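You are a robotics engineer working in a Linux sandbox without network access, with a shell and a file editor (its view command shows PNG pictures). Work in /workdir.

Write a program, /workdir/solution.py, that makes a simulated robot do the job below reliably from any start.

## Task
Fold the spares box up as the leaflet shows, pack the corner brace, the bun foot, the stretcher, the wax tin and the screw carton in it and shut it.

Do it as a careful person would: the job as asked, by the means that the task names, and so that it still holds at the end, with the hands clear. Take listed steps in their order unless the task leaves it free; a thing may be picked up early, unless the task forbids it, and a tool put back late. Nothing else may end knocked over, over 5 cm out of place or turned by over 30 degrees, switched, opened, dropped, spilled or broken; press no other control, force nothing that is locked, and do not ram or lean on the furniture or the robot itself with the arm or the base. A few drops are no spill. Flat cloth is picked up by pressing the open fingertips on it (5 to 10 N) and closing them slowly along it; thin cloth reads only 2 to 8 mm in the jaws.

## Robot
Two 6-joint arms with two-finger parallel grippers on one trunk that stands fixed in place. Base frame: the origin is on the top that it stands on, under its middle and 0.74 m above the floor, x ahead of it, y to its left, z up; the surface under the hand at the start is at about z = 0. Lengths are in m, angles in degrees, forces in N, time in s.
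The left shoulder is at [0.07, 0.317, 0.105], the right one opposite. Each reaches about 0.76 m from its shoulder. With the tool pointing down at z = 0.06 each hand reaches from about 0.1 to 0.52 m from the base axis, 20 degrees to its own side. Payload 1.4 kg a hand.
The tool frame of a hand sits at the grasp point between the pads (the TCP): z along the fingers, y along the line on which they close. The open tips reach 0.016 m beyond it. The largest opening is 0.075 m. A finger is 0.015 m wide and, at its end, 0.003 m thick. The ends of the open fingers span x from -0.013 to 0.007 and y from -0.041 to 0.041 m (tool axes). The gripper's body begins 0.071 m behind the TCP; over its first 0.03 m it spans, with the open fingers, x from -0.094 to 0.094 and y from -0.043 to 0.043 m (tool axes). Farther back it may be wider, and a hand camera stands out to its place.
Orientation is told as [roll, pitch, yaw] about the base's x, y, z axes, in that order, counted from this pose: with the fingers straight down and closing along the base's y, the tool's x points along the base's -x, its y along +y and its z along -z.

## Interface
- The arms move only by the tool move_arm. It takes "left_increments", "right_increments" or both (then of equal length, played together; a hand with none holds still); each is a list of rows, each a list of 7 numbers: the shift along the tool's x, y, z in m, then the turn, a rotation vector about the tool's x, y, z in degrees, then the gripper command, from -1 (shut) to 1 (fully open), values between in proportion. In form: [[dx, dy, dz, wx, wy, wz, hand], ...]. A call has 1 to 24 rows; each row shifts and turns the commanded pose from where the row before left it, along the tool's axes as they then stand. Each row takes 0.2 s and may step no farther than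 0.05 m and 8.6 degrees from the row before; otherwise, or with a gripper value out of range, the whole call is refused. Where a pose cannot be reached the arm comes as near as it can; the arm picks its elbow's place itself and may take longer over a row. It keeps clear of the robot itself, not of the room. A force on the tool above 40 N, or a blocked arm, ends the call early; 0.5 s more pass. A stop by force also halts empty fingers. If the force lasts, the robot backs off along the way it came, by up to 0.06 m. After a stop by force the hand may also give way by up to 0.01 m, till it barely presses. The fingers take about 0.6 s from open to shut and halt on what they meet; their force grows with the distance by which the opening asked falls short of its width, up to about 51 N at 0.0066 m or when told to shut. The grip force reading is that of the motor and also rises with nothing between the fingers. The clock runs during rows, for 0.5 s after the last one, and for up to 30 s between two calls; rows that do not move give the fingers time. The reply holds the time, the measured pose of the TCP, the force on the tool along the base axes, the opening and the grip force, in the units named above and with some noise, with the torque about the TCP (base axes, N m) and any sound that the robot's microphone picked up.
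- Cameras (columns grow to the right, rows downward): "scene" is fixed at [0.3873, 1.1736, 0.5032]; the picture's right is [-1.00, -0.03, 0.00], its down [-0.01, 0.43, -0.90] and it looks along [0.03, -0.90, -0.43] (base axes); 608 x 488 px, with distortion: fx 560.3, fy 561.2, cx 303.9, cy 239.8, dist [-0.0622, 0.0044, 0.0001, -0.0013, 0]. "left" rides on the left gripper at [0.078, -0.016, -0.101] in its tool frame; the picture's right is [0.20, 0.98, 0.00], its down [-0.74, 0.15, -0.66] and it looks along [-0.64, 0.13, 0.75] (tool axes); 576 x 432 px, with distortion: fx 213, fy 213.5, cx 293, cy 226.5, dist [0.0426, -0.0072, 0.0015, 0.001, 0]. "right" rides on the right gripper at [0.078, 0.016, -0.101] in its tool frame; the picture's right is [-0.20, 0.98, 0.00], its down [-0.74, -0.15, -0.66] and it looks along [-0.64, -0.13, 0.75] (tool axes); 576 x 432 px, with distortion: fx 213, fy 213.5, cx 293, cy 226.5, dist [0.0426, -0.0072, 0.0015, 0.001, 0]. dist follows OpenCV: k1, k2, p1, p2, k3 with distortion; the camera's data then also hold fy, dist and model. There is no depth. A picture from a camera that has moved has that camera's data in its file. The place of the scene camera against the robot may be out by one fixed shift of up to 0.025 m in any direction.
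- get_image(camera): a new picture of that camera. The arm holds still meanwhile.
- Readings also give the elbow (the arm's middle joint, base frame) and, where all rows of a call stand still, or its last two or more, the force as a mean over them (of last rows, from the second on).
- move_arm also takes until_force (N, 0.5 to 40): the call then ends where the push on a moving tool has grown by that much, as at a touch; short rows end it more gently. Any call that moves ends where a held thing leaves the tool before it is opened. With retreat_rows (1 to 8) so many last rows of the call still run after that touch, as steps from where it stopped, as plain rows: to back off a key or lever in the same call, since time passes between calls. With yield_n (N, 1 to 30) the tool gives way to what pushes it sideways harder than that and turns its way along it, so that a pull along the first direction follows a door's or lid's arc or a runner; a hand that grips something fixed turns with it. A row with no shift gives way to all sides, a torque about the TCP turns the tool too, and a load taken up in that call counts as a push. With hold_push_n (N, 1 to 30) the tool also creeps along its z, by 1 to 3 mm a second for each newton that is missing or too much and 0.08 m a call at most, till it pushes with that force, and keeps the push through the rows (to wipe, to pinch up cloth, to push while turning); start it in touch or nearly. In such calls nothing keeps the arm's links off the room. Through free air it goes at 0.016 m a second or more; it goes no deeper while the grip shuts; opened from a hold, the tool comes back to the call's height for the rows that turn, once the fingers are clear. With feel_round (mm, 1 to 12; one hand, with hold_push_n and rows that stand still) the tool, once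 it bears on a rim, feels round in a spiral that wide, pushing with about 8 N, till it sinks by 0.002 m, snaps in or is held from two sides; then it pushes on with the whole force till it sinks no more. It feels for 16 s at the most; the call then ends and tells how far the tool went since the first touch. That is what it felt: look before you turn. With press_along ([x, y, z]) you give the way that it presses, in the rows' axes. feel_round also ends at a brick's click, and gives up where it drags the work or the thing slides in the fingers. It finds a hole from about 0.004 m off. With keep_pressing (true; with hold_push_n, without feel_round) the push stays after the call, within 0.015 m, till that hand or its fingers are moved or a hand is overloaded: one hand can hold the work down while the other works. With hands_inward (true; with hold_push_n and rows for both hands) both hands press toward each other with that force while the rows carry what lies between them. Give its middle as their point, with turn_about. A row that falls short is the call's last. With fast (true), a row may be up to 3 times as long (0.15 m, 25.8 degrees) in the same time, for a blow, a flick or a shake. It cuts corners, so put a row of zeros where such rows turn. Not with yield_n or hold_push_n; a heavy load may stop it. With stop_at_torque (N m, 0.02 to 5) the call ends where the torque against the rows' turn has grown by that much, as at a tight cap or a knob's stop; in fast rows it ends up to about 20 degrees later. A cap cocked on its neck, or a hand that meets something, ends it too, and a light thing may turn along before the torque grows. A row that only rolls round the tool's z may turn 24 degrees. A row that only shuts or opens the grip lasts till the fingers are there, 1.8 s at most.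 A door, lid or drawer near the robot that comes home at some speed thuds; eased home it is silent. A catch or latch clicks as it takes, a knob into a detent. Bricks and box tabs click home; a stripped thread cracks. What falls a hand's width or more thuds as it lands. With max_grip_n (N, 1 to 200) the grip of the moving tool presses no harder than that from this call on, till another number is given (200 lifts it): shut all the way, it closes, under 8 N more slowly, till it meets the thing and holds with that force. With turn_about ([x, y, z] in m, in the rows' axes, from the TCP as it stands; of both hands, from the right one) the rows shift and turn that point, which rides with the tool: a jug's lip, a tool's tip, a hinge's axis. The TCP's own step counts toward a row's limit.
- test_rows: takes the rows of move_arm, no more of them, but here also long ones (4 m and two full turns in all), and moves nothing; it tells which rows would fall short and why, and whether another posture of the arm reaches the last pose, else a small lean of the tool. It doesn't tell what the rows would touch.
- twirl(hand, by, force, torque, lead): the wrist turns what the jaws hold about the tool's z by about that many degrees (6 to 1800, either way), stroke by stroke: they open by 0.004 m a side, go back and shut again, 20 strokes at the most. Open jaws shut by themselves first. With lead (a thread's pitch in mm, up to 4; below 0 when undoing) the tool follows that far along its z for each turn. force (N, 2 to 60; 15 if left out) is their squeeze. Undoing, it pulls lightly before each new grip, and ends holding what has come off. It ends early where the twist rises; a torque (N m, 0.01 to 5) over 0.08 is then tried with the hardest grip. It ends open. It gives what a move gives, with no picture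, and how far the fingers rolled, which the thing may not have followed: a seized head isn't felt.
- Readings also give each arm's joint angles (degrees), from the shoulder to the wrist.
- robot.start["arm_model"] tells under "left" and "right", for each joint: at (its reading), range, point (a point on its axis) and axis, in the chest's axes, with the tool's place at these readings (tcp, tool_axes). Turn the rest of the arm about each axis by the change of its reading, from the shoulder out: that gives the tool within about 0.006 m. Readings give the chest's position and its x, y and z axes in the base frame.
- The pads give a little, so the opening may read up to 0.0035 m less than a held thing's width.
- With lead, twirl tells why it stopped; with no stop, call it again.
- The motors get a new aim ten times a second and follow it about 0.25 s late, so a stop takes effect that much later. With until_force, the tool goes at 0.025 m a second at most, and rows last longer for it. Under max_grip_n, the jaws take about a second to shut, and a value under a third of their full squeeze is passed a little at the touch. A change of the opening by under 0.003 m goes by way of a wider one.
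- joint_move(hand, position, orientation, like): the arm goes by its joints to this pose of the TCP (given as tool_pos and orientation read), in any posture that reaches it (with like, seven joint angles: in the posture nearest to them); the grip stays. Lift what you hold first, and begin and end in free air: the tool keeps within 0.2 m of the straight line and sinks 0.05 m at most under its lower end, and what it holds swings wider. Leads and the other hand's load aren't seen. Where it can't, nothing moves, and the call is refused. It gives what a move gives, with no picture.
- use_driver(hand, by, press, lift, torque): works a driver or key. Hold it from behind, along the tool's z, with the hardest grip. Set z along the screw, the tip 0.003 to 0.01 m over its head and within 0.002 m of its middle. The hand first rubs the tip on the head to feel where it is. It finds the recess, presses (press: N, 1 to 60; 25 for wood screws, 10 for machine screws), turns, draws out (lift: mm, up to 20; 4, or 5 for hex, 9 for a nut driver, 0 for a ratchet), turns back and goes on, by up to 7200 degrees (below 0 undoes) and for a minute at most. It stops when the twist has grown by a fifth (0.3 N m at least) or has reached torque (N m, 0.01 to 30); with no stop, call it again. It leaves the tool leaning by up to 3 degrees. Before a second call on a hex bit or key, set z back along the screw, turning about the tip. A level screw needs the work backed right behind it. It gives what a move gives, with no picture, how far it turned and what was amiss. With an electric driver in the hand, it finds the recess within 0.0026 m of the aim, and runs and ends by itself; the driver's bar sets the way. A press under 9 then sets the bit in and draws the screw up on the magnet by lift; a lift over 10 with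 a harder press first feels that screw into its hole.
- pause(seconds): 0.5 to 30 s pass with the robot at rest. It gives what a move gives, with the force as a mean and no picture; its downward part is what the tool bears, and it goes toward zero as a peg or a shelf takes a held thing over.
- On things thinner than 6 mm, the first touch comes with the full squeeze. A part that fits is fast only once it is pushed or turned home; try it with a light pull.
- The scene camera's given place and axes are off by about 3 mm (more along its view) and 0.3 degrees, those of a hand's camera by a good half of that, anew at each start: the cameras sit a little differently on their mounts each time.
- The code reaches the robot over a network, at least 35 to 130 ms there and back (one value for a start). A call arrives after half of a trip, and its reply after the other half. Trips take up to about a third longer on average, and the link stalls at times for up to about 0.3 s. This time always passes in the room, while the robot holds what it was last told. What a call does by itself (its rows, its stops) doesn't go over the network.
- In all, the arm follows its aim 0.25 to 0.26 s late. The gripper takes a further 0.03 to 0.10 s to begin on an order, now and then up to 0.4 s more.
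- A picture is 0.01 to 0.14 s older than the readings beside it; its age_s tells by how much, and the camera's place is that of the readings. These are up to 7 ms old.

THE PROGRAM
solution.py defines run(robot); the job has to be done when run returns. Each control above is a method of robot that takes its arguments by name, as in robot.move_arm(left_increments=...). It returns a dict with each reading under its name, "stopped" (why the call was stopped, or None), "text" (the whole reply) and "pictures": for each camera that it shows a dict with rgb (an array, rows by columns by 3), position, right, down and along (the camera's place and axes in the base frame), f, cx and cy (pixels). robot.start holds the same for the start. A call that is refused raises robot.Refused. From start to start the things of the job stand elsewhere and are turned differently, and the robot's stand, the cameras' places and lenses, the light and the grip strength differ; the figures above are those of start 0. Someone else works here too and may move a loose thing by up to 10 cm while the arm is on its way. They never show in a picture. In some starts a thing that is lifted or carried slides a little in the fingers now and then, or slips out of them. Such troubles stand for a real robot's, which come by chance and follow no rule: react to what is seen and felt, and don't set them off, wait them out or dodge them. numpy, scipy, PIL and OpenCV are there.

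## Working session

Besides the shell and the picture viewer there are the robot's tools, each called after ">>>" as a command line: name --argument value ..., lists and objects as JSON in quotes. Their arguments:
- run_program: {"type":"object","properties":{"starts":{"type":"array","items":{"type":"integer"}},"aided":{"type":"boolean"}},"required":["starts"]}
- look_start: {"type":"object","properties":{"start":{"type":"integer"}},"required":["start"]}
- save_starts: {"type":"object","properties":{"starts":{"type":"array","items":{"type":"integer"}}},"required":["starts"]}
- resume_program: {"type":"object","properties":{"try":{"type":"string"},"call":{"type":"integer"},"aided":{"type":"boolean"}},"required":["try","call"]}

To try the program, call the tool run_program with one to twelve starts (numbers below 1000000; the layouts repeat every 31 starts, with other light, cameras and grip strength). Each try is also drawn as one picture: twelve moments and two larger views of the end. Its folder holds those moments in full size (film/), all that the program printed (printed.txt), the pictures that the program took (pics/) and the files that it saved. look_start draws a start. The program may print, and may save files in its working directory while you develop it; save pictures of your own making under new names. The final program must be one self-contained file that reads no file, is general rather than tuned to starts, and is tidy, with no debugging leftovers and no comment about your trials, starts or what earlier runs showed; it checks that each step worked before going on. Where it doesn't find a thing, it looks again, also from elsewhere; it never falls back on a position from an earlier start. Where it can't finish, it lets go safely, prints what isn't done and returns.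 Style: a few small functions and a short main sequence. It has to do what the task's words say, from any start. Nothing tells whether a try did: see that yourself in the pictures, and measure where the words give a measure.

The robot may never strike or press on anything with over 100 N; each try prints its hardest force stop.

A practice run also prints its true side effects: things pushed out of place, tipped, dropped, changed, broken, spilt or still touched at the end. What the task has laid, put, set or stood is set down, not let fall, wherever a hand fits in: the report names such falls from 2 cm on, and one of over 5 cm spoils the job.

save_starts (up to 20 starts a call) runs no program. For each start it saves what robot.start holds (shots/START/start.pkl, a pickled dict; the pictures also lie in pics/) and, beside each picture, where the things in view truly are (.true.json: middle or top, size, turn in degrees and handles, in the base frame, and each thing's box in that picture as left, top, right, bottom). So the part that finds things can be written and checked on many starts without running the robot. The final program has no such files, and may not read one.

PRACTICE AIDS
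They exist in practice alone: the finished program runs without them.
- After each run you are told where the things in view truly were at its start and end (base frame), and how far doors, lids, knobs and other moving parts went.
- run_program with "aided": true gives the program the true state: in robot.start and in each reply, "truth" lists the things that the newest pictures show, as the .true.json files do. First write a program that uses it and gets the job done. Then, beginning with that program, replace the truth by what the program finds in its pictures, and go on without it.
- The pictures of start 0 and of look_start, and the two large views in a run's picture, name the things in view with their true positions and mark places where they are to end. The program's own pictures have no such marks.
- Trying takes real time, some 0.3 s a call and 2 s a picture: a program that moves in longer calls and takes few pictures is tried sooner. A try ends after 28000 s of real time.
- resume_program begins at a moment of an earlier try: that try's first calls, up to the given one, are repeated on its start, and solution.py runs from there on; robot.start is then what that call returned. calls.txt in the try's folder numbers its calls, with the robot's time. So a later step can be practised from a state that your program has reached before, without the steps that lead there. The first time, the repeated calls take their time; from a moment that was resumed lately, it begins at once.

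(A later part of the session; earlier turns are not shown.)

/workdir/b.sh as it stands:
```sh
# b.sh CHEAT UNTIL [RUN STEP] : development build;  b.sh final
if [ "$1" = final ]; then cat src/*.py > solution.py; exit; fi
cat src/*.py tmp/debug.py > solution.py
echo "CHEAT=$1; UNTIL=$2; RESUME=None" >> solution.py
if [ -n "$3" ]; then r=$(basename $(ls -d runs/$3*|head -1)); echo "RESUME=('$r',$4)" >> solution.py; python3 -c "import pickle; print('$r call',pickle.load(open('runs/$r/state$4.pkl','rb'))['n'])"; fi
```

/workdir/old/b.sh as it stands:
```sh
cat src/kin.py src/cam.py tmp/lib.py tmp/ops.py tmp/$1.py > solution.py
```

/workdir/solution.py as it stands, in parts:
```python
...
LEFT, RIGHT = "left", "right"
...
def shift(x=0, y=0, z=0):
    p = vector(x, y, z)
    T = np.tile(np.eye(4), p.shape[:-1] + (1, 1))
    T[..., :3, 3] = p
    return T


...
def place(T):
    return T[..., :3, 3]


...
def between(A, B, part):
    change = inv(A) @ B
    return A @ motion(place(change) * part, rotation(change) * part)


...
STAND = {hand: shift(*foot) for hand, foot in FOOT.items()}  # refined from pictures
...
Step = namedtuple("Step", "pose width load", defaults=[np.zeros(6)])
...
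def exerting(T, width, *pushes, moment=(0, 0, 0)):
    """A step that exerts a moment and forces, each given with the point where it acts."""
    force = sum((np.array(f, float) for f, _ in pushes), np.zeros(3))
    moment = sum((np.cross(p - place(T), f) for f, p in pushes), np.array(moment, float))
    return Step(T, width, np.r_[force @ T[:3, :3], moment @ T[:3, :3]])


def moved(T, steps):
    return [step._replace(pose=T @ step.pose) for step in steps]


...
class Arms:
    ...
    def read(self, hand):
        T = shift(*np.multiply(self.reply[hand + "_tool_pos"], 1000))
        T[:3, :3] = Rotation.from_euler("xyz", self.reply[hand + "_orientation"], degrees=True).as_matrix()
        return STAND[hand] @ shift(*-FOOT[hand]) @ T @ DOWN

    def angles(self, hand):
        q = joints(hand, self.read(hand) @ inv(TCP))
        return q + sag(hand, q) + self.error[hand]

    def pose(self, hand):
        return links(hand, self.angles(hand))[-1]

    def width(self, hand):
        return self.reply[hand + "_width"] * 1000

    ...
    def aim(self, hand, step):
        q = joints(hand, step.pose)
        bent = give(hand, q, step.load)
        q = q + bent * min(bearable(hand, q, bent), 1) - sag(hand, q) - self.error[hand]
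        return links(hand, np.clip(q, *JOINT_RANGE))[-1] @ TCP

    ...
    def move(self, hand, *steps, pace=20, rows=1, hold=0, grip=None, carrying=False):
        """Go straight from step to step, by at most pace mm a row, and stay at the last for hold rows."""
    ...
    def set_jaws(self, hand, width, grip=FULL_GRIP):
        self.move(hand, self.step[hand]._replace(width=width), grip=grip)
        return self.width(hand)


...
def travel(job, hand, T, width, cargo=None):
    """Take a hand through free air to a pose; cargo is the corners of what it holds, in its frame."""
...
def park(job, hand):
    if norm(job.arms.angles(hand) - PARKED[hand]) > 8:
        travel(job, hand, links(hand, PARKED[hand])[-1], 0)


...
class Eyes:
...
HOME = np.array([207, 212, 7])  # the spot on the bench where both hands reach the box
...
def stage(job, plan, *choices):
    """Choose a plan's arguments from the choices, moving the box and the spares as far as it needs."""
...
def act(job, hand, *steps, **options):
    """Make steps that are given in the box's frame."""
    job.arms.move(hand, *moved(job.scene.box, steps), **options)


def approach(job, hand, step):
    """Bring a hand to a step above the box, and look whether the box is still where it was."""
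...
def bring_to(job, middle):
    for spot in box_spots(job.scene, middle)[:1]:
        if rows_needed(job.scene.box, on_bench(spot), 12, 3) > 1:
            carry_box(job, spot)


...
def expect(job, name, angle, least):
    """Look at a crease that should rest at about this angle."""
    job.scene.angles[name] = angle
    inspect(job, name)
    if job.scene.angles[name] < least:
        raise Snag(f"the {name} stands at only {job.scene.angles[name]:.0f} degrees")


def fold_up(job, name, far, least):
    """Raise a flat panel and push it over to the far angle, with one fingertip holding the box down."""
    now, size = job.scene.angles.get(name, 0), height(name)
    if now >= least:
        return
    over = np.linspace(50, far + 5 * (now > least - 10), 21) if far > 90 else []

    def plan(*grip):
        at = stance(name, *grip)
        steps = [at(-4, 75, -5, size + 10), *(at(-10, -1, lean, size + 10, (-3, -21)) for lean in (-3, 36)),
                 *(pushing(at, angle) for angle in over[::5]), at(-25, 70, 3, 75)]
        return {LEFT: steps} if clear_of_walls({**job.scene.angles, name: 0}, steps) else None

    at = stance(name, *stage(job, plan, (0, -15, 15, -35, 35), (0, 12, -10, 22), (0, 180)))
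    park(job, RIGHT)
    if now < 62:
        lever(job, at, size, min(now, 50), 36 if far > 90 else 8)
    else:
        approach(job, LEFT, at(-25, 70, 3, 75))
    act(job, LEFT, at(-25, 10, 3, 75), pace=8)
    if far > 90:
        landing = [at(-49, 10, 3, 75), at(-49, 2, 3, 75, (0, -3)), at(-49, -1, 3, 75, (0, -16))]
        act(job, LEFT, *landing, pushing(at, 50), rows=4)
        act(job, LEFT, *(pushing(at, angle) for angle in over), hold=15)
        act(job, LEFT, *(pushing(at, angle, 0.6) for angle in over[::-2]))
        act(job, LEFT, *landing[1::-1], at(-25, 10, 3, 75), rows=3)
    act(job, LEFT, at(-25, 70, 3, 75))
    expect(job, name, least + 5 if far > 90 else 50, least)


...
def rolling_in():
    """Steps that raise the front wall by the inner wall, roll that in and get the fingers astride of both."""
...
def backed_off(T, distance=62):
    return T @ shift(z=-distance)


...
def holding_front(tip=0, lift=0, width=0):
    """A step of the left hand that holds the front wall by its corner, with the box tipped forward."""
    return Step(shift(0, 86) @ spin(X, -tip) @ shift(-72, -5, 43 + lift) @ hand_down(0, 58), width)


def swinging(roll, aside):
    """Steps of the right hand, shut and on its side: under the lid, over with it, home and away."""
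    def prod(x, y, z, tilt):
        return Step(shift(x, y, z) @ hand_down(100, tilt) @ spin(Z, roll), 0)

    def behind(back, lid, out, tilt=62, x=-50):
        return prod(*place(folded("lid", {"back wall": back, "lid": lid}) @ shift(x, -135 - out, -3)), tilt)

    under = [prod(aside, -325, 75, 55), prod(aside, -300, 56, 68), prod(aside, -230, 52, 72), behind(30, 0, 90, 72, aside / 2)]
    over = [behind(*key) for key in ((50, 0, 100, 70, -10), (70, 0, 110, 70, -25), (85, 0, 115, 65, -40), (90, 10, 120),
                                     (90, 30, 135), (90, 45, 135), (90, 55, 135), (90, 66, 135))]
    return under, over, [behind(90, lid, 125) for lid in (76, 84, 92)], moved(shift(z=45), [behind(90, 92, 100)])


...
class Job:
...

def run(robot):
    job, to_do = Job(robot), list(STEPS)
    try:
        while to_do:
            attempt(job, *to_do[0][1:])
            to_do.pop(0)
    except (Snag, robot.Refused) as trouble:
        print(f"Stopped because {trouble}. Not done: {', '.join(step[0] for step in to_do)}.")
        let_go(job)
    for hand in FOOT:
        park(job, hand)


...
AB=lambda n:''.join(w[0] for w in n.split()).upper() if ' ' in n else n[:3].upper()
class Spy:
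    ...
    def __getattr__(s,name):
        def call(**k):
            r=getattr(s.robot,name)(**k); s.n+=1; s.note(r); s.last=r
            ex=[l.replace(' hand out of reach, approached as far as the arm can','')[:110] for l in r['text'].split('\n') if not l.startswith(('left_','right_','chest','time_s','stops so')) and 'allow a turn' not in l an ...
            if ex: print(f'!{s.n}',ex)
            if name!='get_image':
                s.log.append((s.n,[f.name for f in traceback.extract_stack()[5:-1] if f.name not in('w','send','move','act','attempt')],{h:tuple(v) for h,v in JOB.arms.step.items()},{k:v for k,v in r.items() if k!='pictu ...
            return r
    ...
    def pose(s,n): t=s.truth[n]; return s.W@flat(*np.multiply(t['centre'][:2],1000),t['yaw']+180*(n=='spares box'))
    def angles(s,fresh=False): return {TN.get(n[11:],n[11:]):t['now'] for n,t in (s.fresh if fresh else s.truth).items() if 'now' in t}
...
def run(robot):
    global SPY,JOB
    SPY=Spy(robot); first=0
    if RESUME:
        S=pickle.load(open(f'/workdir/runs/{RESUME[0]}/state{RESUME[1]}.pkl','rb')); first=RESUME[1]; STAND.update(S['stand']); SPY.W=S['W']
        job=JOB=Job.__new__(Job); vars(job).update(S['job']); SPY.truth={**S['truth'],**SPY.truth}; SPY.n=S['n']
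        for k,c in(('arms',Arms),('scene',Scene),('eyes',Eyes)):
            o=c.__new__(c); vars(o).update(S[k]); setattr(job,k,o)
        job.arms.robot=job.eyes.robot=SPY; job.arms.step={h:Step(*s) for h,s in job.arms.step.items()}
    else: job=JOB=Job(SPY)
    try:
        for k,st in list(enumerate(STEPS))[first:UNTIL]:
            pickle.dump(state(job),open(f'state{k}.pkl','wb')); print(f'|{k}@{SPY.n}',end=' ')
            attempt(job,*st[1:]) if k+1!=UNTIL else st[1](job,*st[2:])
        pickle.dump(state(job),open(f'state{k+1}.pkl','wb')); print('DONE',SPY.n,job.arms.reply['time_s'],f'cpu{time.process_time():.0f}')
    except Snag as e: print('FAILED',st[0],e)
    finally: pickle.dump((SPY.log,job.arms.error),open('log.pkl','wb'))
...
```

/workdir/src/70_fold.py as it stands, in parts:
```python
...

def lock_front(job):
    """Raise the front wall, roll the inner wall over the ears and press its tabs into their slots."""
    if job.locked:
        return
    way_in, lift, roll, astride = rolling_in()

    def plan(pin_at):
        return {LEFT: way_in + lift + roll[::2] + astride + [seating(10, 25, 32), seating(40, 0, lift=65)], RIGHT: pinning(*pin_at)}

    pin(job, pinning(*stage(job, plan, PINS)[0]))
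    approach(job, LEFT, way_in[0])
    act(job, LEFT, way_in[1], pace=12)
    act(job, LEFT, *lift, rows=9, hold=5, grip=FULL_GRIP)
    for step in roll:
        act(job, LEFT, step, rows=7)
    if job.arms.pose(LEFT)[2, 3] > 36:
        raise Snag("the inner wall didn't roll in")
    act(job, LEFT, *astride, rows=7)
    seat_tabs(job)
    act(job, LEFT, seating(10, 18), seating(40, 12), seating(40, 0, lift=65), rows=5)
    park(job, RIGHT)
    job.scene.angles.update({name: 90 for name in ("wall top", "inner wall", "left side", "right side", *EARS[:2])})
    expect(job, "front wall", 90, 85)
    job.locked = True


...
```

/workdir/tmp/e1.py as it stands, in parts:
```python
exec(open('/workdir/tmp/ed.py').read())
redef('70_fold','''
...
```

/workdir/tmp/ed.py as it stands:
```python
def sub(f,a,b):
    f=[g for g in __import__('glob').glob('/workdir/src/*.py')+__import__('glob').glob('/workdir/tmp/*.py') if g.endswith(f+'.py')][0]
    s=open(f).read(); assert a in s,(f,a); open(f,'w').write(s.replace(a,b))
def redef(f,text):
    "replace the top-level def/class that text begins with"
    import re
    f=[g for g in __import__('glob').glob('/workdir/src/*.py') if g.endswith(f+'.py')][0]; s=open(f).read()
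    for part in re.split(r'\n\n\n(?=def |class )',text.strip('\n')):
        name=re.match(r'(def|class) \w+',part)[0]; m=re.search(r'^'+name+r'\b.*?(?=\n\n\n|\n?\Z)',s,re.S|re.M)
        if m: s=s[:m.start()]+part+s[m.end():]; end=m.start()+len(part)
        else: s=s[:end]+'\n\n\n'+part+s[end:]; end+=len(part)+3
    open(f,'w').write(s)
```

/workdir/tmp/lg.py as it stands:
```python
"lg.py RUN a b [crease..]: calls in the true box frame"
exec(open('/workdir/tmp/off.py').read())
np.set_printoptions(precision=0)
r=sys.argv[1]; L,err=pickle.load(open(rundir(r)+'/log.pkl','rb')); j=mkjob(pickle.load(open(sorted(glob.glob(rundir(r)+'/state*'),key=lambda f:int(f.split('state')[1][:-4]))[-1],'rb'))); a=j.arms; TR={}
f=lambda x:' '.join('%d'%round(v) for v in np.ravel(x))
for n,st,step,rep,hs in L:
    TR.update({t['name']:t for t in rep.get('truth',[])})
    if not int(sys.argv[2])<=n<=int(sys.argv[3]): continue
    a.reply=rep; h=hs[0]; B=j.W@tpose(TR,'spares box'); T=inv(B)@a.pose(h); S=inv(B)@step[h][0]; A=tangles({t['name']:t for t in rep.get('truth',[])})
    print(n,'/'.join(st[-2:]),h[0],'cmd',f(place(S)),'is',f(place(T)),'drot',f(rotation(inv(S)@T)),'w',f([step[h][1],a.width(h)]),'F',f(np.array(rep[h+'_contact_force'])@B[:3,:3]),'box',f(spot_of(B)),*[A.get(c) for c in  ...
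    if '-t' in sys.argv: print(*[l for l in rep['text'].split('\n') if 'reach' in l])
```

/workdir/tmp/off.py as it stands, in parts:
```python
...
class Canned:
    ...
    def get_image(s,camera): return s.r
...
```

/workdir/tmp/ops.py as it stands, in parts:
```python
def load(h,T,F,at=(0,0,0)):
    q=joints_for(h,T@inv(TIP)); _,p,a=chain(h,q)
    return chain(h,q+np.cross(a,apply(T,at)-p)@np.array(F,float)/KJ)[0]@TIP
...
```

```bash
cd /workdir; python3 tmp/lg.py 81.12 507 535 'back wall' lid 'front wall' 'inner wall' 'left side' 'right side' 'left wing' 'right wing' 'left back ear' 'right back ear' | cut -c1-200;  python3 tmp/lg.py 81.11 594 608 'back wall' lid 'front wall' 'inner wall' 'left side' 'right side' 'left wing' 'right wing' 'left back ear' 'right back ear' | cut -c1-200; ls runs/081_start12/film runs/081_start12/pics | head -30
```

```text
508 approach/travel l cmd -70 80 85 is -68 80 86 drot 0 0 0 w 35 35 F 0 0 1 box 208 219 8 0.0 None 89.5 94.7 88.9 89.5 None None None 90.3
509 approach/travel l cmd -70 80 85 is -68 80 86 drot 0 0 0 w 35 35 F 0 0 -1 box 208 219 8 0.0 None 89.5 94.7 88.9 89.5 None None None 90.3
511 shut l cmd -69 84 43 is -68 83 44 drot 0 0 0 w 35 35 F 0 -2 -1 box 208 219 8 0.0 None 89.5 94.7 88.9 89.5 None None None 90.3
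512 shut/set_jaws l cmd -69 84 43 is -68 83 44 drot 0 0 0 w 0 9 F 0 -1 1 box 208 219 8 0.0 None 89.6 96.3 88.9 89.5 None None None 90.3
513 shut/travel r cmd 20 -324 75 is 56 -302 112 drot 4 -4 -16 w 0 0 F 0 0 0 box 208 219 8 None None 89.6 96.4 None 89.5 91.6 None None 90.3
514 shut/travel r cmd 20 -324 75 is 21 -323 76 drot 0 0 0 w 0 0 F -1 0 1 box 208 219 8 None -0.0 89.6 96.4 None 89.5 91.6 None None None
515 shut l cmd -71 88 42 is -70 91 43 drot 0 0 2 w 0 9 F -1 -1 0 box 207 227 6 None -0.5 89.6 97.8 None 89.5 91.6 None None None
516 shut r cmd 17 -228 68 is 27 -229 61 drot 1 -2 0 w 0 0 F 2 -5 0 box 202 240 7 None 3.3 89.6 97.8 None 89.5 91.6 91.8 None None
517 shut l cmd -68 76 43 is -68 81 44 drot -1 0 1 w 0 9 F -2 4 0 box 205 226 7 None 12.5 90.5 97.7 None 89.5 91.6 91.7 None None
518 shut r cmd -46 32 111 is -26 -133 150 drot -4 0 0 w 0 0 F 2 -1 -1 box 205 226 7 None 10.0 90.4 97.8 None 89.5 91.6 91.7 None None
519 shut r cmd -46 32 111 is -49 -7 153 drot 1 1 0 w 0 0 F 1 -5 -1 box 205 226 7 None 36.5 90.4 97.8 None 89.5 None 91.7 None 90.3
520 shut r cmd -46 32 111 is -51 29 128 drot -1 1 0 w 0 0 F 0 1 1 box 205 226 7 None 56.1 90.3 97.8 None 89.5 None 91.7 None 90.3
521 shut l cmd -65 80 44 is -66 82 44 drot 0 0 0 w 13 13 F -1 0 0 box 205 231 10 None 55.4 89.5 98.0 None 89.5 None 91.7 None 90.3
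522 shut l cmd -116 84 76 is -116 82 77 drot 0 0 0 w 13 13 F 1 -1 1 box 205 231 11 None 55.6 89.5 98.0 None 89.5 None 91.7 None 90.3
523 shut r cmd -45 34 53 is -51 37 72 drot -2 1 0 w 0 0 F 0 0 2 box 206 230 11 None 81.2 89.5 98.0 None 89.5 None 91.7 None 90.3
524 shut r cmd -44 35 53 is -50 36 60 drot -1 1 0 w 0 0 F 0 2 0 box 205 229 11 None 87.5 89.5 98.0 None 89.5 None 91.7 None 90.3
525 let_go l cmd -115 84 77 is -115 84 77 drot 0 0 0 w 13 13 F 0 0 0 box 205 229 11 None 88.4 89.5 98.0 None 89.5 None 91.7 None 90.3
526 let_go r cmd -50 35 58 is -50 35 59 drot 0 0 0 w 0 0 F 0 0 1 box 205 229 11 None 88.0 89.5 98.0 None 89.5 None 91.7 None 90.3
527 let_go/set_jaws l cmd -115 84 77 is -115 84 77 drot 0 0 0 w 33 33 F 0 0 1 box 205 229 11 None 88.0 89.5 98.0 None 89.5 None 91.7 None 90.3
528 let_go l cmd -115 84 115 is -115 84 113 drot 0 0 0 w 33 33 F 1 0 -1 box 205 229 11 None 88.0 89.5 98.0 None 89.5 None 91.7 None 90.3
529 let_go/set_jaws r cmd -50 35 58 is -50 35 60 drot 0 0 0 w 20 20 F 1 0 1 box 205 229 11 None 93.7 89.5 98.0 None 89.6 None 91.7 None 90.2
530 let_go r cmd -50 35 115 is -50 34 103 drot 2 0 -1 w 20 20 F -1 -2 0 box 205 229 11 None 75.7 89.5 98.0 None 89.6 None 91.7 None 90.1
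531 park/travel r cmd 201 -420 289 is 185 -299 288 drot -3 -3 13 w 0 0 F 1 1 2 box 207 229 11 None 55.8 89.5 98.0 None 89.6 None 91.6 None 89.0
532 park/travel r cmd 201 -420 289 is 197 -415 298 drot 1 1 -1 w 0 0 F 0 0 0 box 207 229 11 None 55.8 89.5 98.0 None 89.6 None 91.6 None 89.0
533 look_at/travel l cmd -1 -60 113 is -3 -61 111 drot 1 0 0 w 0 0 F 0 1 1 box 207 229 11 33.2 38.2 None None 89.6 89.6 91.5 91.6 88.9 89.0
534 look_at/travel l cmd -1 -60 113 is -3 -61 111 drot 1 0 0 w 0 0 F 0 0 -1 box 207 229 11 33.2 38.2 None None 89.6 89.6 91.5 91.6 88.9 89.0
594 shut/set_jaws l cmd -72 82 43 is -72 80 43 drot 1 0 0 w 0 9 F 0 -1 -1 box 207 214 7 0.0 None 89.6 94.7 89.0 89.4 None None None 90.1
595 shut/travel r cmd 52 -324 75 is 90 -299 111 drot -3 6 20 w 0 0 F -1 2 0 box 207 214 7 None None 89.5 94.7 None 89.3 91.0 None None None
596 shut/travel r cmd 52 -324 75 is 52 -324 75 drot 0 0 0 w 0 0 F 1 0 0 box 207 214 7 None -0.0 89.5 94.8 None 89.3 91.0 None None None
597 shut l cmd -74 86 42 is -73 88 42 drot 0 0 2 w 0 9 F 0 -1 1 box 207 222 6 None -0.5 89.5 95.7 None 89.3 91.0 None None None
598 shut r cmd 30 -215 68 is 32 -216 66 drot 0 0 0 w 0 0 F 2 -1 0 box 207 222 6 1.5 1.5 89.5 95.7 None 89.3 91.0 None None None
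599 shut l cmd -71 77 43 is -70 79 43 drot 0 -1 0 w 0 9 F 0 3 1 box 207 220 8 None 12.3 90.4 95.4 None 89.3 91.0 91.2 None None
600 shut r cmd -50 32 111 is -26 -136 149 drot 5 1 0 w 0 0 F 2 -3 -1 box 207 220 7 None 9.2 90.2 95.4 None 89.3 91.0 91.2 None None
601 shut r cmd -50 32 111 is -50 -10 156 drot -1 0 0 w 0 0 F -2 2 1 box 207 220 7 None 36.0 90.2 95.4 None 89.3 None 91.2 None 90.1
602 shut r cmd -50 32 111 is -51 30 125 drot 1 0 0 w 0 0 F -1 0 2 box 207 221 8 None 58.0 90.0 95.4 None 89.2 None 91.2 None 90.1
603 shut l cmd -68 77 43 is -69 79 43 drot 0 0 0 w 13 13 F 0 0 0 box 208 227 11 None 57.0 89.5 95.6 None 89.2 None 91.2 None 90.1
604 shut l cmd -120 80 76 is -120 79 74 drot 0 0 0 w 13 13 F 0 -1 0 box 207 226 11 None 57.3 89.5 95.6 None 89.2 None 91.2 None 90.1
605 shut r cmd -50 34 53 is -51 37 70 drot 2 0 0 w 0 0 F 1 0 2 box 208 225 11 None 82.6 89.5 95.6 None 89.2 None 91.2 None 90.1
606 shut r cmd -50 34 53 is -52 38 60 drot 2 0 0 w 0 0 F 0 0 0 box 208 225 11 None 88.1 89.5 95.6 None 89.5 None 91.2 None 90.0
607 let_go l cmd -120 79 75 is -120 80 74 drot 0 0 0 w 13 13 F 0 -1 0 box 208 225 11 None 89.1 89.5 95.6 None 89.5 None 91.2 None 90.0
608 let_go r cmd -52 37 57 is -52 38 60 drot 0 0 0 w 0 0 F 0 0 1 box 208 225 11 None 88.0 89.5 95.6 None 89.5 None 91.2 None 90.0
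runs/081_start12/film:
00_0s.png
01_50s.png
02_92s.png
03_163s.png
04_262s.png
05_416s.png
06_576s.png
07_795s.png
08_983s.png
09_1216s.png
10_1429s.png
11_1730s.png

runs/081_start12/pics:
000_left.json
000_left.png
000_right.json
000_right.png
000_scene.json
000_scene.png
001_scene.json
001_scene.png
005_left.json
005_left.png
007_left.json
007_left.png
010_left.json
010_left.png
014_left.json
```

```bash
cd /workdir; cat runs/072*/printed.txt | cut -c1-260; python3 - <<'EOF'
import pickle
L,_=pickle.load(open('runs/081_start12/log.pkl','rb'))
for n,st,step,rep,hs in L:
    if 518<=n<=531: print(n,{t['name'][11:]:t['now'] for t in rep['truth'] if 'now' in t})
    if n==524: print(rep['text']); print([t for t in rep['truth'] if t['name'] in('spares box lid','spares box','spares box lid flap')])
EOF
ls runs/081_start12/pics | tail -n 60 | tr '\n' ' '
```

```text
tilted t866 l[-86.1  93.2  50.1] e[-14.2   2.9   7.8] F[ 0.5 -1.2  0.8] w8 [0.339, 0.278, 0.02] 143.0 13 FL98 LW81 RW82
level t872 l[-85.2  82.7  52.5] e[-16.6  15.9   9.5] F[-1.3  3.   1.2] w8 [0.345, 0.288, 0.003] 145.0 1 FL98 LID14 LW81 RW82 BW19
up t882 r[-50.7 -36.1 166.1] e[-1.  -5.5 -5.4] F[ 1.1 -3.3  0. ] w0 l[-85.3  83.   50.5] e[-17.2  11.1   7.5] F[0.2 2.  0.8] w8 [0.34, 0.284, 0.002] 144.0 0 LID21 FL98 RW82 BW91
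45 t884 r[-51.3  -6.9 151.4] e[-2.7 -5.   0.5] F[ 0.8 -2.1 -0.3] w0 l[-85.3  83.   50.5] e[-17.2  11.1   7.5] F[-0.7  2.1  1.5] w8 [0.34, 0.284, 0.002] 144.0 0 LID37 FL98 RW82 BW91
55 t885 r[-52.2   6.5 142.4] e[-4.2 -3.7  8.9] F[ 0.  -4.8 -0.3] w0 l[-85.4  82.8  50.4] e[-17.5  14.5   7.4] F[0.  2.9 0.3] w8 [0.342, 0.287, 0.002] 144.0 0 LID44 FL98 RW84 BW91
66 t887 r[-52.7  22.4 124.1] e[-5.2 -1.4 12.7] F[ 0.7 -3.6  0.6] w0 l[-85.4  82.8  50.4] e[-17.5  14.5   7.4] F[0.  2.7 0.8] w8 [0.342, 0.287, 0.002] 144.0 0 LID56 RW86 FL98 BW91
off t889 r[-51.9  22.8 124.2] e[-5.  -1.1 12.8] F[ 0.1 -1.1  1.2] w0 [0.343, 0.288, 0.002] 146.0 0 LID56 RW86 FL98 BW90 LW86
76 t891 r[-51.9  25.5 111.8] e[-5.1  4.5 24.8] F[-0.   0.2  1.1] w0 [0.343, 0.289, 0.002] 145.0 0 LID62 RW86 FL98 BW90 LW86
84 t892 r[-50.6  28.6  92. ] e[-3.9  3.9 22.1] F[-0.  -0.6  0.9] w0 [0.343, 0.289, 0.002] 145.0 0 LID72 RW87 FL98 BW90 LW87
92 t894 r[-50.2  31.2  78.6] e[-3.6  5.3 26.1] F[ 0.9 -1.3  2.1] w0 [0.343, 0.289, 0.002] 145.0 0 LID79 RW87 FL98 BW90 LW87
! ['stopped in row 24 (right hand): the arm was blocked (hand on something outs']
press t904 r[-47.5  20.1  55.8] e[ 0.8 -2.7 -5.6] F[0.6 1.1 0.6] w0 [0.343, 0.289, 0.002] 145.0 0 LID93 RW88 FL97 BW90 LW88
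free t912 [0.343, 0.288, 0.002] 145.0 0 RW88 LID92 BW90 FL97
518 {'right front ear': 89.9, 'lid': 10.0, 'lid flap': 99.6, 'wall top': 82.7, 'right side': 89.5, 'inner wall': 97.8, 'front wall': 90.4, 'right lid wing': 91.7, 'left lid wing': 91.6}
519 {'right front ear': 90.0, 'lid': 36.5, 'lid flap': 99.6, 'right lid wing': 91.7, 'wall top': 82.7, 'right side': 89.5, 'inner wall': 97.8, 'front wall': 90.4, 'right back ear': 90.3}
520 {'right front ear': 89.8, 'lid flap': 106.3, 'lid': 56.1, 'right lid wing': 91.7, 'wall top': 82.7, 'right side': 89.5, 'inner wall': 97.8, 'front wall': 90.3, 'right back ear': 90.3}
521 {'right front ear': 89.6, 'lid flap': 106.1, 'lid': 55.4, 'right lid wing': 91.7, 'wall top': 81.1, 'inner wall': 98.0, 'front wall': 89.5, 'right side': 89.5, 'right back ear': 90.3}
522 {'lid flap': 99.9, 'lid': 55.6, 'right lid wing': 91.7, 'right front ear': 89.6, 'right side': 89.5, 'wall top': 81.1, 'inner wall': 98.0, 'front wall': 89.5, 'right back ear': 90.3}
523 {'lid': 81.2, 'right lid wing': 91.7, 'right side': 89.5, 'lid flap': 99.5, 'right front ear': 89.6, 'wall top': 81.1, 'inner wall': 98.0, 'front wall': 89.5, 'right back ear': 90.3}
524 {'lid': 87.5, 'right lid wing': 91.7, 'right side': 89.5, 'lid flap': 99.5, 'right front ear': 89.6, 'wall top': 81.1, 'inner wall': 98.0, 'front wall': 89.5, 'right back ear': 90.3}
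time_s: 1283.1
left_tool_pos: [0.3166, 0.4454, 0.0867]
left_orientation: [4.0, -57.8, -45.4]
left_contact_force: [0.2, 0.6, -0.1]
left_mean force: [0.06, -0.44, -0.32]
left_torque: [0.0, 0.01, 0.02]
left_width: 0.0128
left_finger_force: 0.1
left_joint angles: [-53.0, 5.5, 0.0, 117.2, 63.2, 32.3, -99.5]
left_elbow: [0.087, 0.3361, 0.3681]
right_tool_pos: [0.3477, 0.3407, 0.0771]
right_orientation: [63.3, 6.0, -33.2]
right_contact_force: [1.0, 1.5, 0.1]
right_mean force: [-0.93, -1.33, 6.86]
right_torque: [0.07, 0.02, -0.01]
right_width: 0.0
right_finger_force: 39.3
right_joint angles: [62.9, 56.4, 0.0, 63.8, -3.6, 92.8, 98.1]
right_elbow: [0.169, -0.086, 0.2509]
right joints allow a turn about the tool's z of: [20.0, -220.0]
chest position: [0.0001, -0.0, 0.1049]
chest axes: [[1.0, 0.0, 0.0], [0.0, 1.0, 0.0], [0.0, 0.0, 1.0]]
stops so far: 1
stopped in row 20 (right hand): the arm was blocked (hand on something outside); the commanded pose is now the measured one
[{'name': 'spares box', 'centre': [0.37, 0.297, 0.002], 'size': [0.203, 0.168, 0.003], 'yaw': 142.0, 'tilt': 0, 'foot_top_z': [0.0, 0.003]}, {'name': 'spares box lid', 'centre': [0.367, 0.293, 0.056], 'moves': 'turns', 'axis': [-0.78, 0.62, 0.0], 'pivot': [0.318, 0.231, 0.053], 'now': 87.5, 'shut_open': [90.0, 0.0]}, {'name': 'spares box lid flap', 'centre': [0.415, 0.353, 0.038], 'handles': [[0.414, 0.351, 0.024]], 'moves': 'turns', 'axis': [-0.78, 0.62, 0.0], 'pivot': [0.416, 0.355, 0.059], 'now': 99.5, 'shut_open': [90.0, 0.0]}]
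525 {'lid': 88.4, 'right lid wing': 91.7, 'right side': 89.5, 'right front ear': 89.6, 'lid flap': 99.4, 'wall top': 81.1, 'inner wall': 98.0, 'front wall': 89.5, 'right back ear': 90.3}
526 {'lid': 88.0, 'right lid wing': 91.7, 'right side': 89.5, 'lid flap': 99.4, 'right front ear': 89.6, 'wall top': 81.1, 'inner wall': 98.0, 'front wall': 89.5, 'right back ear': 90.3}
527 {'lid': 88.0, 'right lid wing': 91.7, 'right side': 89.5, 'lid flap': 99.4, 'right front ear': 89.6, 'wall top': 81.1, 'inner wall': 98.0, 'front wall': 89.5, 'right back ear': 90.3}
528 {'lid': 88.0, 'right lid wing': 91.7, 'right side': 89.5, 'lid flap': 99.4, 'right front ear': 89.6, 'wall top': 81.1, 'inner wall': 98.0, 'front wall': 89.5, 'right back ear': 90.3}
529 {'lid': 93.7, 'right lid wing': 91.7, 'right side': 89.6, 'right front ear': 89.6, 'wall top': 81.1, 'lid flap': 99.4, 'inner wall': 98.0, 'front wall': 89.5, 'right back ear': 90.2}
530 {'lid': 75.7, 'right lid wing': 91.7, 'lid flap': 99.4, 'wall top': 81.1, 'right side': 89.6, 'right front ear': 89.6, 'inner wall': 98.0, 'front wall': 89.5, 'right back ear': 90.1}
531 {'right front ear': 89.6, 'right side': 89.6, 'wall top': 81.1, 'right lid wing': 91.6, 'inner wall': 98.0, 'front wall': 89.5, 'lid flap': 99.3, 'right back ear': 89.0, 'lid': 55.8}
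489_left.json 489_left.png 518_left.json 518_left.png 520_left.json 520_left.png 553_left.json 553_left.png 556_left.json 556_left.png 564_left.json 564_left.png 567_left.json 567_left.png 593_left.json 593_left.png 597_left.json 597_left.png 621_left.json 621_left.png 623_left.json 623_left.png 630_left.json 630_left.png 633_left.json 633_left.png 656_left.json 656_left.png 658_left.json 658_left.png 665_left.json 665_left.png 667_left.json 667_left.png 675_left.json 675_left.png 678_left.json 678_left.png 701_left.json 701_left.png 704_left.json 704_left.png 712_left.json 712_left.png 715_left.json 715_left.png 741_left.json 741_left.png 744_left.json 744_left.png 751_left.json 751_left.png 753_left.json 753_left.png 760_left.json 760_left.png 762_left.json 762_left.png 769_left.json 769_left.png 
```

View /workdir/runs/081_start12/film.png

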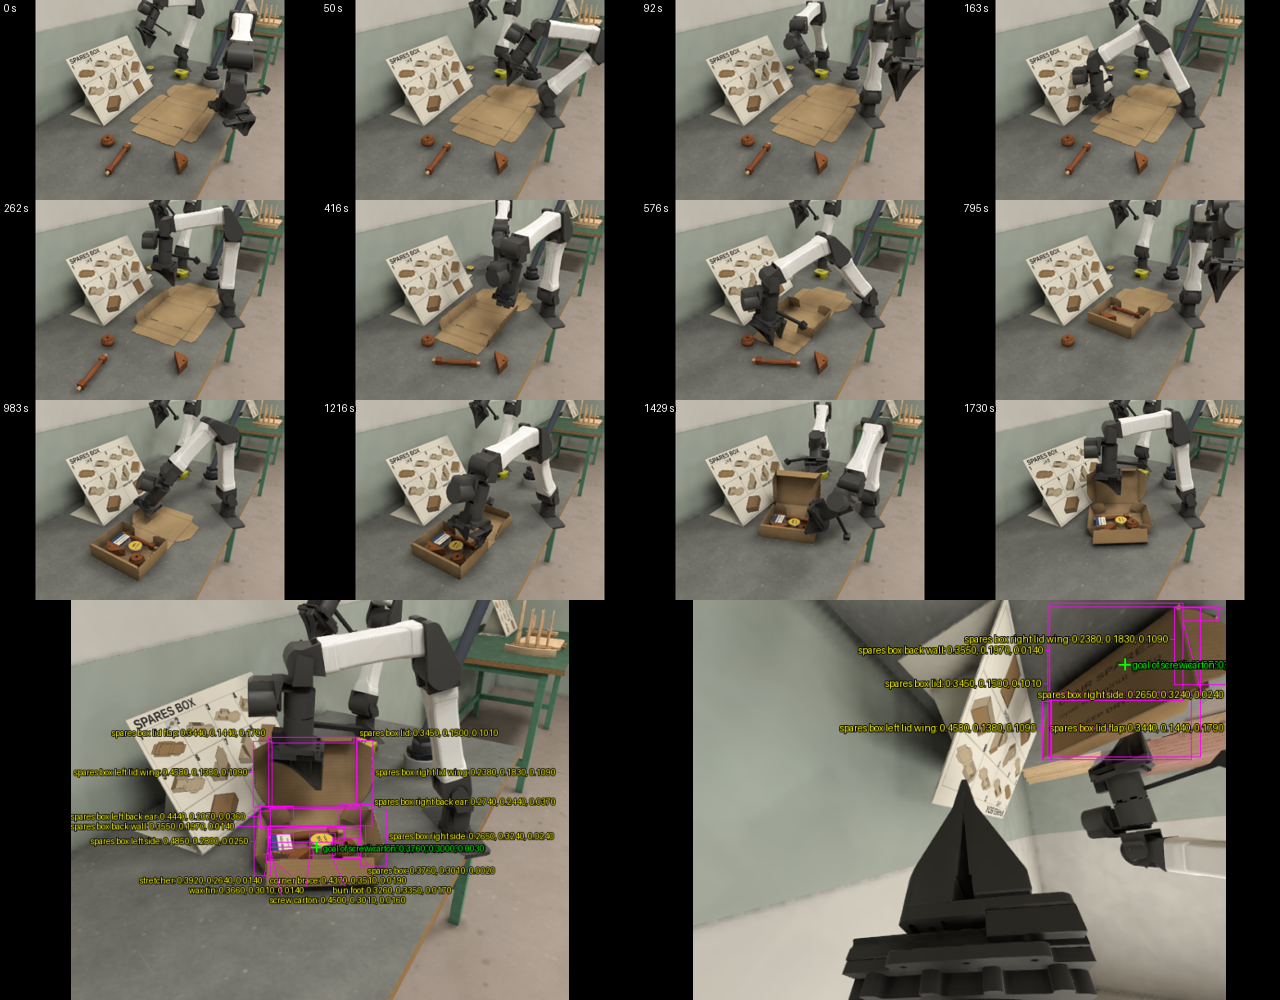

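```bash
cd /workdir; for a in "6 297 312" "9 267 284" "12 277 293" "11 298 314"; do set -- $a; echo start $1; python3 tmp/lg.py 81.$1 $2 $3 'front wall' 'wall top' 'inner wall' 'left side' 'right side' 'left front ear' 'right front ear' | grep -v let_go | sed 's/lock_front//' | cut -c1-150; done
```

```text
start 6
297  l cmd -56 153 30 is -56 154 32 drot 0 0 0 w 70 70 F 0 0 0 box 223 197 0 -0.1 0.2 49.2 None None None 76.5
298  l cmd -56 74 85 is -54 122 68 drot 1 0 0 w 0 2 F 1 10 1 box 222 196 0 14.1 8.3 82.6 None 80.2 77.2 76.5
299  l cmd -56 74 85 is -55 69 88 drot 1 0 0 w 0 2 F 1 5 7 box 222 196 0 90.5 -1.9 22.9 None 76.0 None 90.1
300  l cmd -56 49 79 is -58 35 71 drot 3 1 0 w 30 30 F 0 0 0 box 222 196 0 90.5 4.6 65.0 None 76.6 None 90.8
301  l cmd -56 36 68 is -58 31 62 drot 1 1 0 w 30 30 F 0 1 4 box 222 196 0 90.6 5.8 82.4 None 77.6 None 90.9
302  l cmd -56 35 62 is -58 35 55 drot 1 1 0 w 30 30 F 1 -1 10 box 222 196 0 89.6 7.7 92.7 None 79.0 None 89.5
303  l cmd -56 37 55 is -59 38 50 drot 0 1 0 w 30 29 F 2 -7 11 box 222 196 0 89.5 9.5 101.4 None 80.6 None 89.4
304  l cmd -56 42 35 is -58 40 43 drot 0 0 -1 w 30 29 F 0 -8 16 box 222 196 0 89.5 12.6 107.6 None 81.9 None 89.5
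305  l cmd -55 49 19 is -57 46 35 drot -1 0 -1 w 24 24 F -1 -11 14 box 221 197 0 89.4 19.9 112.7 None 83.6 None 89.5
306  l cmd -55 62 24 is -57 61 33 drot -1 0 -1 w 0 0 F -1 -8 8 box 221 197 0 89.4 26.9 114.9 None 84.9 None 89.5
307  l cmd -57 73 14 is -56 85 49 drot -49 -1 -5 w 30 55 F -1 -1 0 box 223 200 0 50.5 12.6 71.7 None 80.2 83.9 79.3
308  l cmd -56 73 14 is -50 104 20 drot -7 -1 0 w 30 30 F 1 0 0 box 222 201 0 58.1 11.8 64.4 None 77.6 84.7 80.2
309 /interrupted r cmd 29 -250 0 is 28 -254 -1 drot 0 1 0 w 70 70 F 1 2 22 box 222 201 0 58.2 11.8 64.3 None 77.6 84.7 80.2
310 /seat_tabs l cmd -73 73 12 is -50 85 34 drot -2 -9 1 w 0 6 F -8 -2 12 box 234 204 -2 88.4 1.7 10.3 None 67.2 89.4 88.8
311 /seat_tabs l cmd -79 69 12 is -62 142 15 drot -15 -6 -7 w 10 9 F 0 1 2 box 238 207 -3 1.6 22.9 74.1 None 80.6 77.9 60.2
start 9
267  l cmd -53 154 30 is -54 154 32 drot 0 0 0 w 70 70 F -1 -3 0 box 219 214 4 -0.0 0.3 50.4 None None 77.4 76.9
268  l cmd -54 76 85 is -53 123 67 drot 1 0 0 w 0 2 F -1 10 0 box 219 213 4 13.6 8.0 83.1 None 82.0 None 76.9
269  l cmd -54 74 85 is -54 68 86 drot 1 0 0 w 0 2 F 0 6 7 box 219 214 4 90.7 -2.1 22.5 None 77.6 None 91.1
270  l cmd -54 50 79 is -61 30 70 drot 4 1 0 w 30 30 F 0 0 1 box 219 214 4 89.0 5.6 69.9 None 77.6 None 89.3
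271  l cmd -54 37 68 is -61 26 60 drot 2 2 -1 w 30 30 F 0 0 4 box 219 214 4 90.7 6.9 83.3 None 77.9 None 91.2
272  l cmd -54 35 62 is -62 29 53 drot 2 2 -1 w 30 29 F 0 -2 10 box 219 214 4 89.6 7.8 94.3 None 79.3 None 89.5
273  l cmd -54 37 55 is -62 33 47 drot 1 2 -1 w 30 29 F 0 -6 11 box 219 214 4 89.5 9.5 101.6 None 80.6 None 89.5
274  l cmd -54 42 35 is -62 35 41 drot 1 1 -1 w 30 29 F -1 -7 12 box 219 214 4 89.5 12.7 107.4 None 82.0 None 89.5
275  l cmd -54 50 19 is -61 42 32 drot 1 1 -1 w 24 24 F -3 -9 12 box 219 214 4 89.4 19.9 113.0 None 83.7 None 89.5
276  l cmd -54 63 24 is -60 57 29 drot 1 1 -1 w 0 0 F -2 -7 6 box 219 214 4 89.4 25.9 115.8 None 84.9 None 89.5
277  l cmd -59 72 14 is -58 83 49 drot -49 -1 -5 w 30 55 F 0 0 0 box 222 219 3 50.5 11.8 73.8 None 81.9 82.6 80.7
278  l cmd -59 78 14 is -55 103 26 drot -6 -1 1 w 30 30 F 0 -1 0 box 223 214 3 56.6 8.5 55.8 None 73.3 82.8 77.6
279 /interrupted r cmd 27 -245 0 is 29 -246 -1 drot 0 1 0 w 70 70 F -1 2 21 box 223 214 3 56.4 8.5 56.0 None 73.3 82.7 77.4
280 /seat_tabs l cmd -73 78 12 is -54 82 35 drot 0 -8 1 w 0 5 F -7 -2 10 box 231 217 1 90.0 -2.5 7.8 None 66.5 89.6 89.5
281 /seat_tabs l cmd -84 63 12 is -65 87 53 drot -3 -12 3 w 10 9 F -1 0 5 box 239 230 -1 81.7 4.7 15.3 None 60.5 87.8 85.1
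start 12
277  l cmd -57 152 30 is -57 154 32 drot 0 0 0 w 70 70 F 0 0 0 box 217 209 2 -0.0 0.2 49.4 None None 77.3 76.1
278  l cmd -56 73 85 is -55 123 68 drot 1 0 0 w 0 2 F -1 9 1 box 216 208 2 14.0 8.4 81.7 None 77.7 77.3 76.1
279  l cmd -56 73 85 is -55 70 85 drot 1 0 0 w 0 2 F 0 5 6 box 217 209 3 91.4 -2.1 21.6 None 73.7 None 93.7
280  l cmd -56 48 79 is -63 33 71 drot 4 2 0 w 30 30 F -1 1 1 box 217 209 3 89.1 5.3 68.0 None 75.6 None 92.2
281  l cmd -56 35 68 is -63 28 65 drot 1 2 -1 w 30 30 F -1 0 4 box 217 209 3 90.8 5.5 76.7 None 76.7 None 95.0
282  l cmd -56 34 62 is -64 30 57 drot 1 2 -1 w 30 29 F 0 -3 12 box 217 209 3 90.6 6.0 86.4 None 78.2 None 94.9
283  l cmd -56 36 55 is -64 34 52 drot 1 2 -1 w 30 29 F 0 -9 13 box 217 209 3 89.6 6.3 95.2 None 80.0 None 92.7
284  l cmd -57 40 35 is -64 35 43 drot 1 1 -1 w 30 29 F -2 -8 15 box 217 209 2 89.5 10.8 104.4 None 82.2 None 90.6
285  l cmd -57 48 19 is -64 41 34 drot 1 1 -1 w 24 23 F -1 -10 14 box 217 209 2 89.4 16.0 110.4 None 82.8 None 89.5
286  l cmd -57 61 24 is -63 57 31 drot 0 1 0 w 0 0 F -2 -7 7 box 217 209 2 89.4 21.6 114.8 None 84.3 None 89.5
287  l cmd -58 74 14 is -63 78 41 drot -46 2 -3 w 30 55 F -3 -4 1 box 218 210 2 90.0 23.8 124.0 None 86.2 89.6 89.6
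288  l cmd -58 74 14 is -60 77 20 drot 0 0 0 w 30 30 F 0 -1 4 box 218 210 2 90.4 24.1 126.3 None 86.5 89.9 89.9
289 /seat_tabs l cmd -61 80 12 is -61 82 18 drot 0 -1 0 w 0 8 F 0 -2 2 box 218 210 2 90.6 57.0 122.2 None 87.6 90.0 90.0
290 /seat_tabs l cmd -62 80 12 is -68 79 15 drot 1 1 2 w 10 10 F 0 0 32 box 219 211 2 89.8 69.7 108.4 None 88.3 89.6 89.6
291 /seat_tabs l cmd -62 80 12 is -68 79 15 drot 1 1 2 w 10 10 F -1 1 32 box 219 211 2 89.8 69.7 108.4 None 88.3 89.6 89.6
292 /seat_tabs l cmd -62 80 12 is -68 80 15 drot 1 1 2 w 0 9 F -4 -2 31 box 219 211 2 89.9 70.9 109.3 None 88.4 89.6 89.6
293 /seat_tabs l cmd -62 80 12 is -68 79 15 drot 0 2 2 w 10 10 F -2 0 31 box 219 211 2 90.2 88.2 92.3 None 89.1 89.9 89.9
start 11
298  l cmd -56 151 30 is -56 151 34 drot 0 0 0 w 70 70 F 1 2 1 box 215 217 1 -0.1 0.3 49.9 None None None 77.2
299  l cmd -56 73 85 is -56 120 68 drot 1 0 0 w 0 3 F 1 10 2 box 215 215 1 13.5 8.2 84.4 None 84.1 None 77.2
300  l cmd -56 71 85 is -56 67 90 drot 0 0 0 w 0 3 F 0 4 8 box 215 217 1 87.6 -1.3 26.3 None 79.3 None 89.0
301  l cmd -56 47 79 is -64 26 71 drot 5 2 -1 w 30 30 F 0 0 1 box 215 217 1 86.5 6.0 72.8 None 79.3 None 88.8
302  l cmd -56 34 68 is -64 19 58 drot 4 2 -1 w 30 30 F -1 1 2 box 215 217 1 90.7 8.4 85.9 None 79.3 None 91.4
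303  l cmd -56 32 62 is -64 23 50 drot 3 3 -1 w 30 30 F 0 -2 9 box 215 217 1 89.5 8.8 96.7 None 79.9 None 89.5
304  l cmd -56 34 55 is -64 26 44 drot 2 2 -1 w 30 29 F 1 -5 8 box 215 217 1 89.5 10.0 103.1 None 81.0 None 89.5
305  l cmd -56 39 35 is -64 29 37 drot 2 2 -1 w 30 29 F -1 -7 7 box 215 217 1 89.5 13.3 109.0 None 82.3 None 89.5
306  l cmd -56 47 19 is -63 36 28 drot 2 1 -1 w 24 23 F -1 -8 9 box 215 217 1 89.5 18.8 113.4 None 83.6 None 89.5
307  l cmd -56 60 24 is -63 52 26 drot 1 2 -1 w 0 0 F -3 -8 4 box 215 217 1 89.5 23.5 116.6 None 84.8 None 89.5
308  l cmd -60 72 14 is -62 73 39 drot -46 0 -3 w 30 55 F 0 -3 -1 box 217 218 0 90.0 20.5 125.7 None 86.4 89.6 89.6
309  l cmd -60 72 14 is -60 75 23 drot -1 0 0 w 30 30 F 0 -3 4 box 217 218 0 90.4 22.4 127.3 None 86.7 89.9 89.9
310 /seat_tabs l cmd -63 78 12 is -61 79 22 drot 0 -1 0 w 0 8 F 1 -1 2 box 217 218 0 90.6 57.2 122.1 None 87.6 90.0 90.0
311 /seat_tabs l cmd -63 78 12 is -68 76 17 drot 1 1 2 w 10 11 F -1 -1 33 box 217 218 0 89.8 70.0 107.7 None 88.3 89.6 89.6
312 /seat_tabs l cmd -63 78 12 is -68 76 17 drot 1 1 2 w 10 11 F -1 -1 33 box 217 218 0 89.8 69.9 107.7 None 88.3 89.6 89.6
313 /seat_tabs l cmd -63 78 12 is -68 77 16 drot 1 1 2 w 0 9 F -3 0 34 box 217 218 0 89.9 71.0 109.2 None 88.4 89.6 89.6
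314 /seat_tabs l cmd -63 78 12 is -68 77 15 drot 0 1 2 w 10 10 F -1 0 32 box 217 218 0 89.6 89.3 91.2 None 89.2 89.6 89.6
```

```bash
cd /workdir; python3 - <<'EOF'
exec(open('/workdir/tmp/ed.py').read())
sub('debug',"[h[:-11] for h in k if 'incr' in h]))","[h[:-11] for h in k if 'incr' in h])); s.log[-1][3]['scene']=copy.deepcopy(vars(JOB.scene))")
sub('debug','''def run(robot):
    global SPY,JOB
    SPY=Spy(robot); first=0
    if RESUME:
        S=pickle.load(open(f'/workdir/runs/{RESUME[0]}/state{RESUME[1]}.pkl','rb')); first=RESUME[1]; STAND''','''def restore(robot,r,step,call=None):
        global SPY,JOB
        SPY=Spy(robot); S=pickle.load(open(f'/workdir/runs/{r}/state{step}.pkl','rb')); STAND''')
sub('debug','''    else: job=JOB=Job(SPY)
''','''        if call:
            e=[e for e in pickle.load(open(f'/workdir/runs/{r}/log.pkl','rb'))[0] if e[0]==call][0]; a=job.arms; SPY.n=call
            a.reply=robot.start; a.step={h:Step(*s) for h,s in e[2].items()}; a.command={h:a.aim(h,s) for h,s in a.step.items()}; vars(job.scene).update(e[3].get('scene',{}))
        return job
def say(tag,h,*names):
    B=SPY.pose('spares box'); a=JOB.arms; A=SPY.angles(1); f=lambda x:' '.join('%d'%round(v) for v in np.ravel(x))
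    print(tag,'at',f(place(inv(B)@a.pose(h))),'w',f(a.width(h)),'F',f(np.array(a.reply.get(h+'_mean force',a.reply[h+'_contact_force']))@B[:3,:3]),*[f'{AB(n)}{A[n]:.1f}' for n in A if AB(n) in names])
def run(robot):
    global SPY,JOB
    SPY=Spy(robot); first=0
    if RESUME: job=restore(robot,*RESUME); first=RESUME[1]
    else: job=JOB=Job(SPY)
''')
sub('debug',"for n in A if AB(n) in names]","for m in names for n in A if AB(n)==m]")
EOF
cat > tmp/x1.py <<'EOF'

def run(robot):
    if robot.start['time_s']<850:
        job=restore(robot,'081_start6',9,306); way_in,lift,roll,astride=rolling_in(); job.scene.box=job.arms.step[LEFT].pose@inv(roll[-1].pose)
        N=('FW','WT','IW','RS','LS','RFE','LFE'); say('0',LEFT,*N); last=roll[-1]
        for k,s in enumerate(astride[:3]):
            for t in (.25,.5,.75,1):
                act(job,LEFT,Step(between(last.pose,s.pose,t),*(a+(b-a)*t for a,b in zip(last[1:],s[1:]))),rows=2); say(k+t,LEFT,*N)
            last=s; SPY.get_image(camera='left'); SPY.get_image(camera='scene')
        return
    job=restore(robot,'081_start12',16); job.tried=[]
    for w in ('left wing','right wing'):
        for far in (150,156,160,163,166,169):
            job.tried=[]
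            with suppress(Snag): fold_up(job,w,far,200)
            if job.scene.angles[w]>82.5: break
    fold_up(job,'flap',182,94); bring_to(job,HOME); print(); close(job)
def close(job):
    N=('BW','LID','FLA','LW','RW','LS','RS')
    def plan(*option): return {RIGHT: sum(swinging(*option), []), LEFT: [holding_front(0, 42, 35), holding_front(19), holding_front()]}
    under, over, home, away = swinging(*stage(job, plan, (90, -90), (0, 25, -25, 50)))
    park(job, RIGHT)
    approach(job, LEFT, holding_front(0, 42, 35))
    act(job, LEFT, holding_front(0, 0, 35), pace=10)
    job.arms.set_jaws(LEFT, 0)
    travel(job, RIGHT, job.scene.box @ under[0].pose, 0)
    act(job, LEFT, *(holding_front(tip) for tip in (6, 12, 19)), pace=2)
    act(job, RIGHT, *under[1:], pace=8)
    act(job, LEFT, holding_front(9), holding_front(), pace=2)
    act(job, RIGHT, *over[:-4], pace=6)
    for s in over[-4:]: act(job, RIGHT, s, pace=6,hold=3); say('over',RIGHT,*N)
    T = job.arms.pose(LEFT)
    job.arms.move(LEFT, Step(T, 13), hold=2)
    job.arms.move(LEFT, Step(backed_off(T), 13))
    for s in home: act(job, RIGHT, s, pace=5,hold=3); say('home',RIGHT,*N)
    with suppress(Snag):
        for f in (2,4,6,8): act(job, RIGHT, exerting(home[-1].pose, 0, (-f * Z, place(home[-1].pose))), rows=4, hold=4); say(f,RIGHT,*N)
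    act(job, RIGHT, home[-1], *away, rows=8); say('away',RIGHT,*N)
    for k in range(3):
        job.arms.reply=SPY.pause(seconds=20); SPY.get_image(camera='scene'); say('later',RIGHT,*N)
EOF
python3 - <<'EOF'
exec(open('/workdir/tmp/ed.py').read())
sub('90_main','[behind(90, lid, 125) for lid in (76, 84, 92)], moved(shift(z=45), [behind(90, 92, 100)])','[behind(90, 76, 125), behind(90, 84, 118, 58), behind(90, 92, 110, 54)], moved(shift(z=45), [behind(90, 92, 90, 56)])')
sub('70_fold','expect(job, name, least + 5 if far > 90 else 50, least)','expect(job, name, 0.53 * far, least)')
EOF
cat > x.sh <<'EOF'
sh b.sh 1 None; cat tmp/$1.py >> solution.py
EOF
sh x.sh x1; grep -E "^(306) " runs/081_start6/calls.txt; grep -E "^(403) " runs/081_start12/calls.txt
```

```text
306 691.1 s move_arm
403 967.6 s get_image
```

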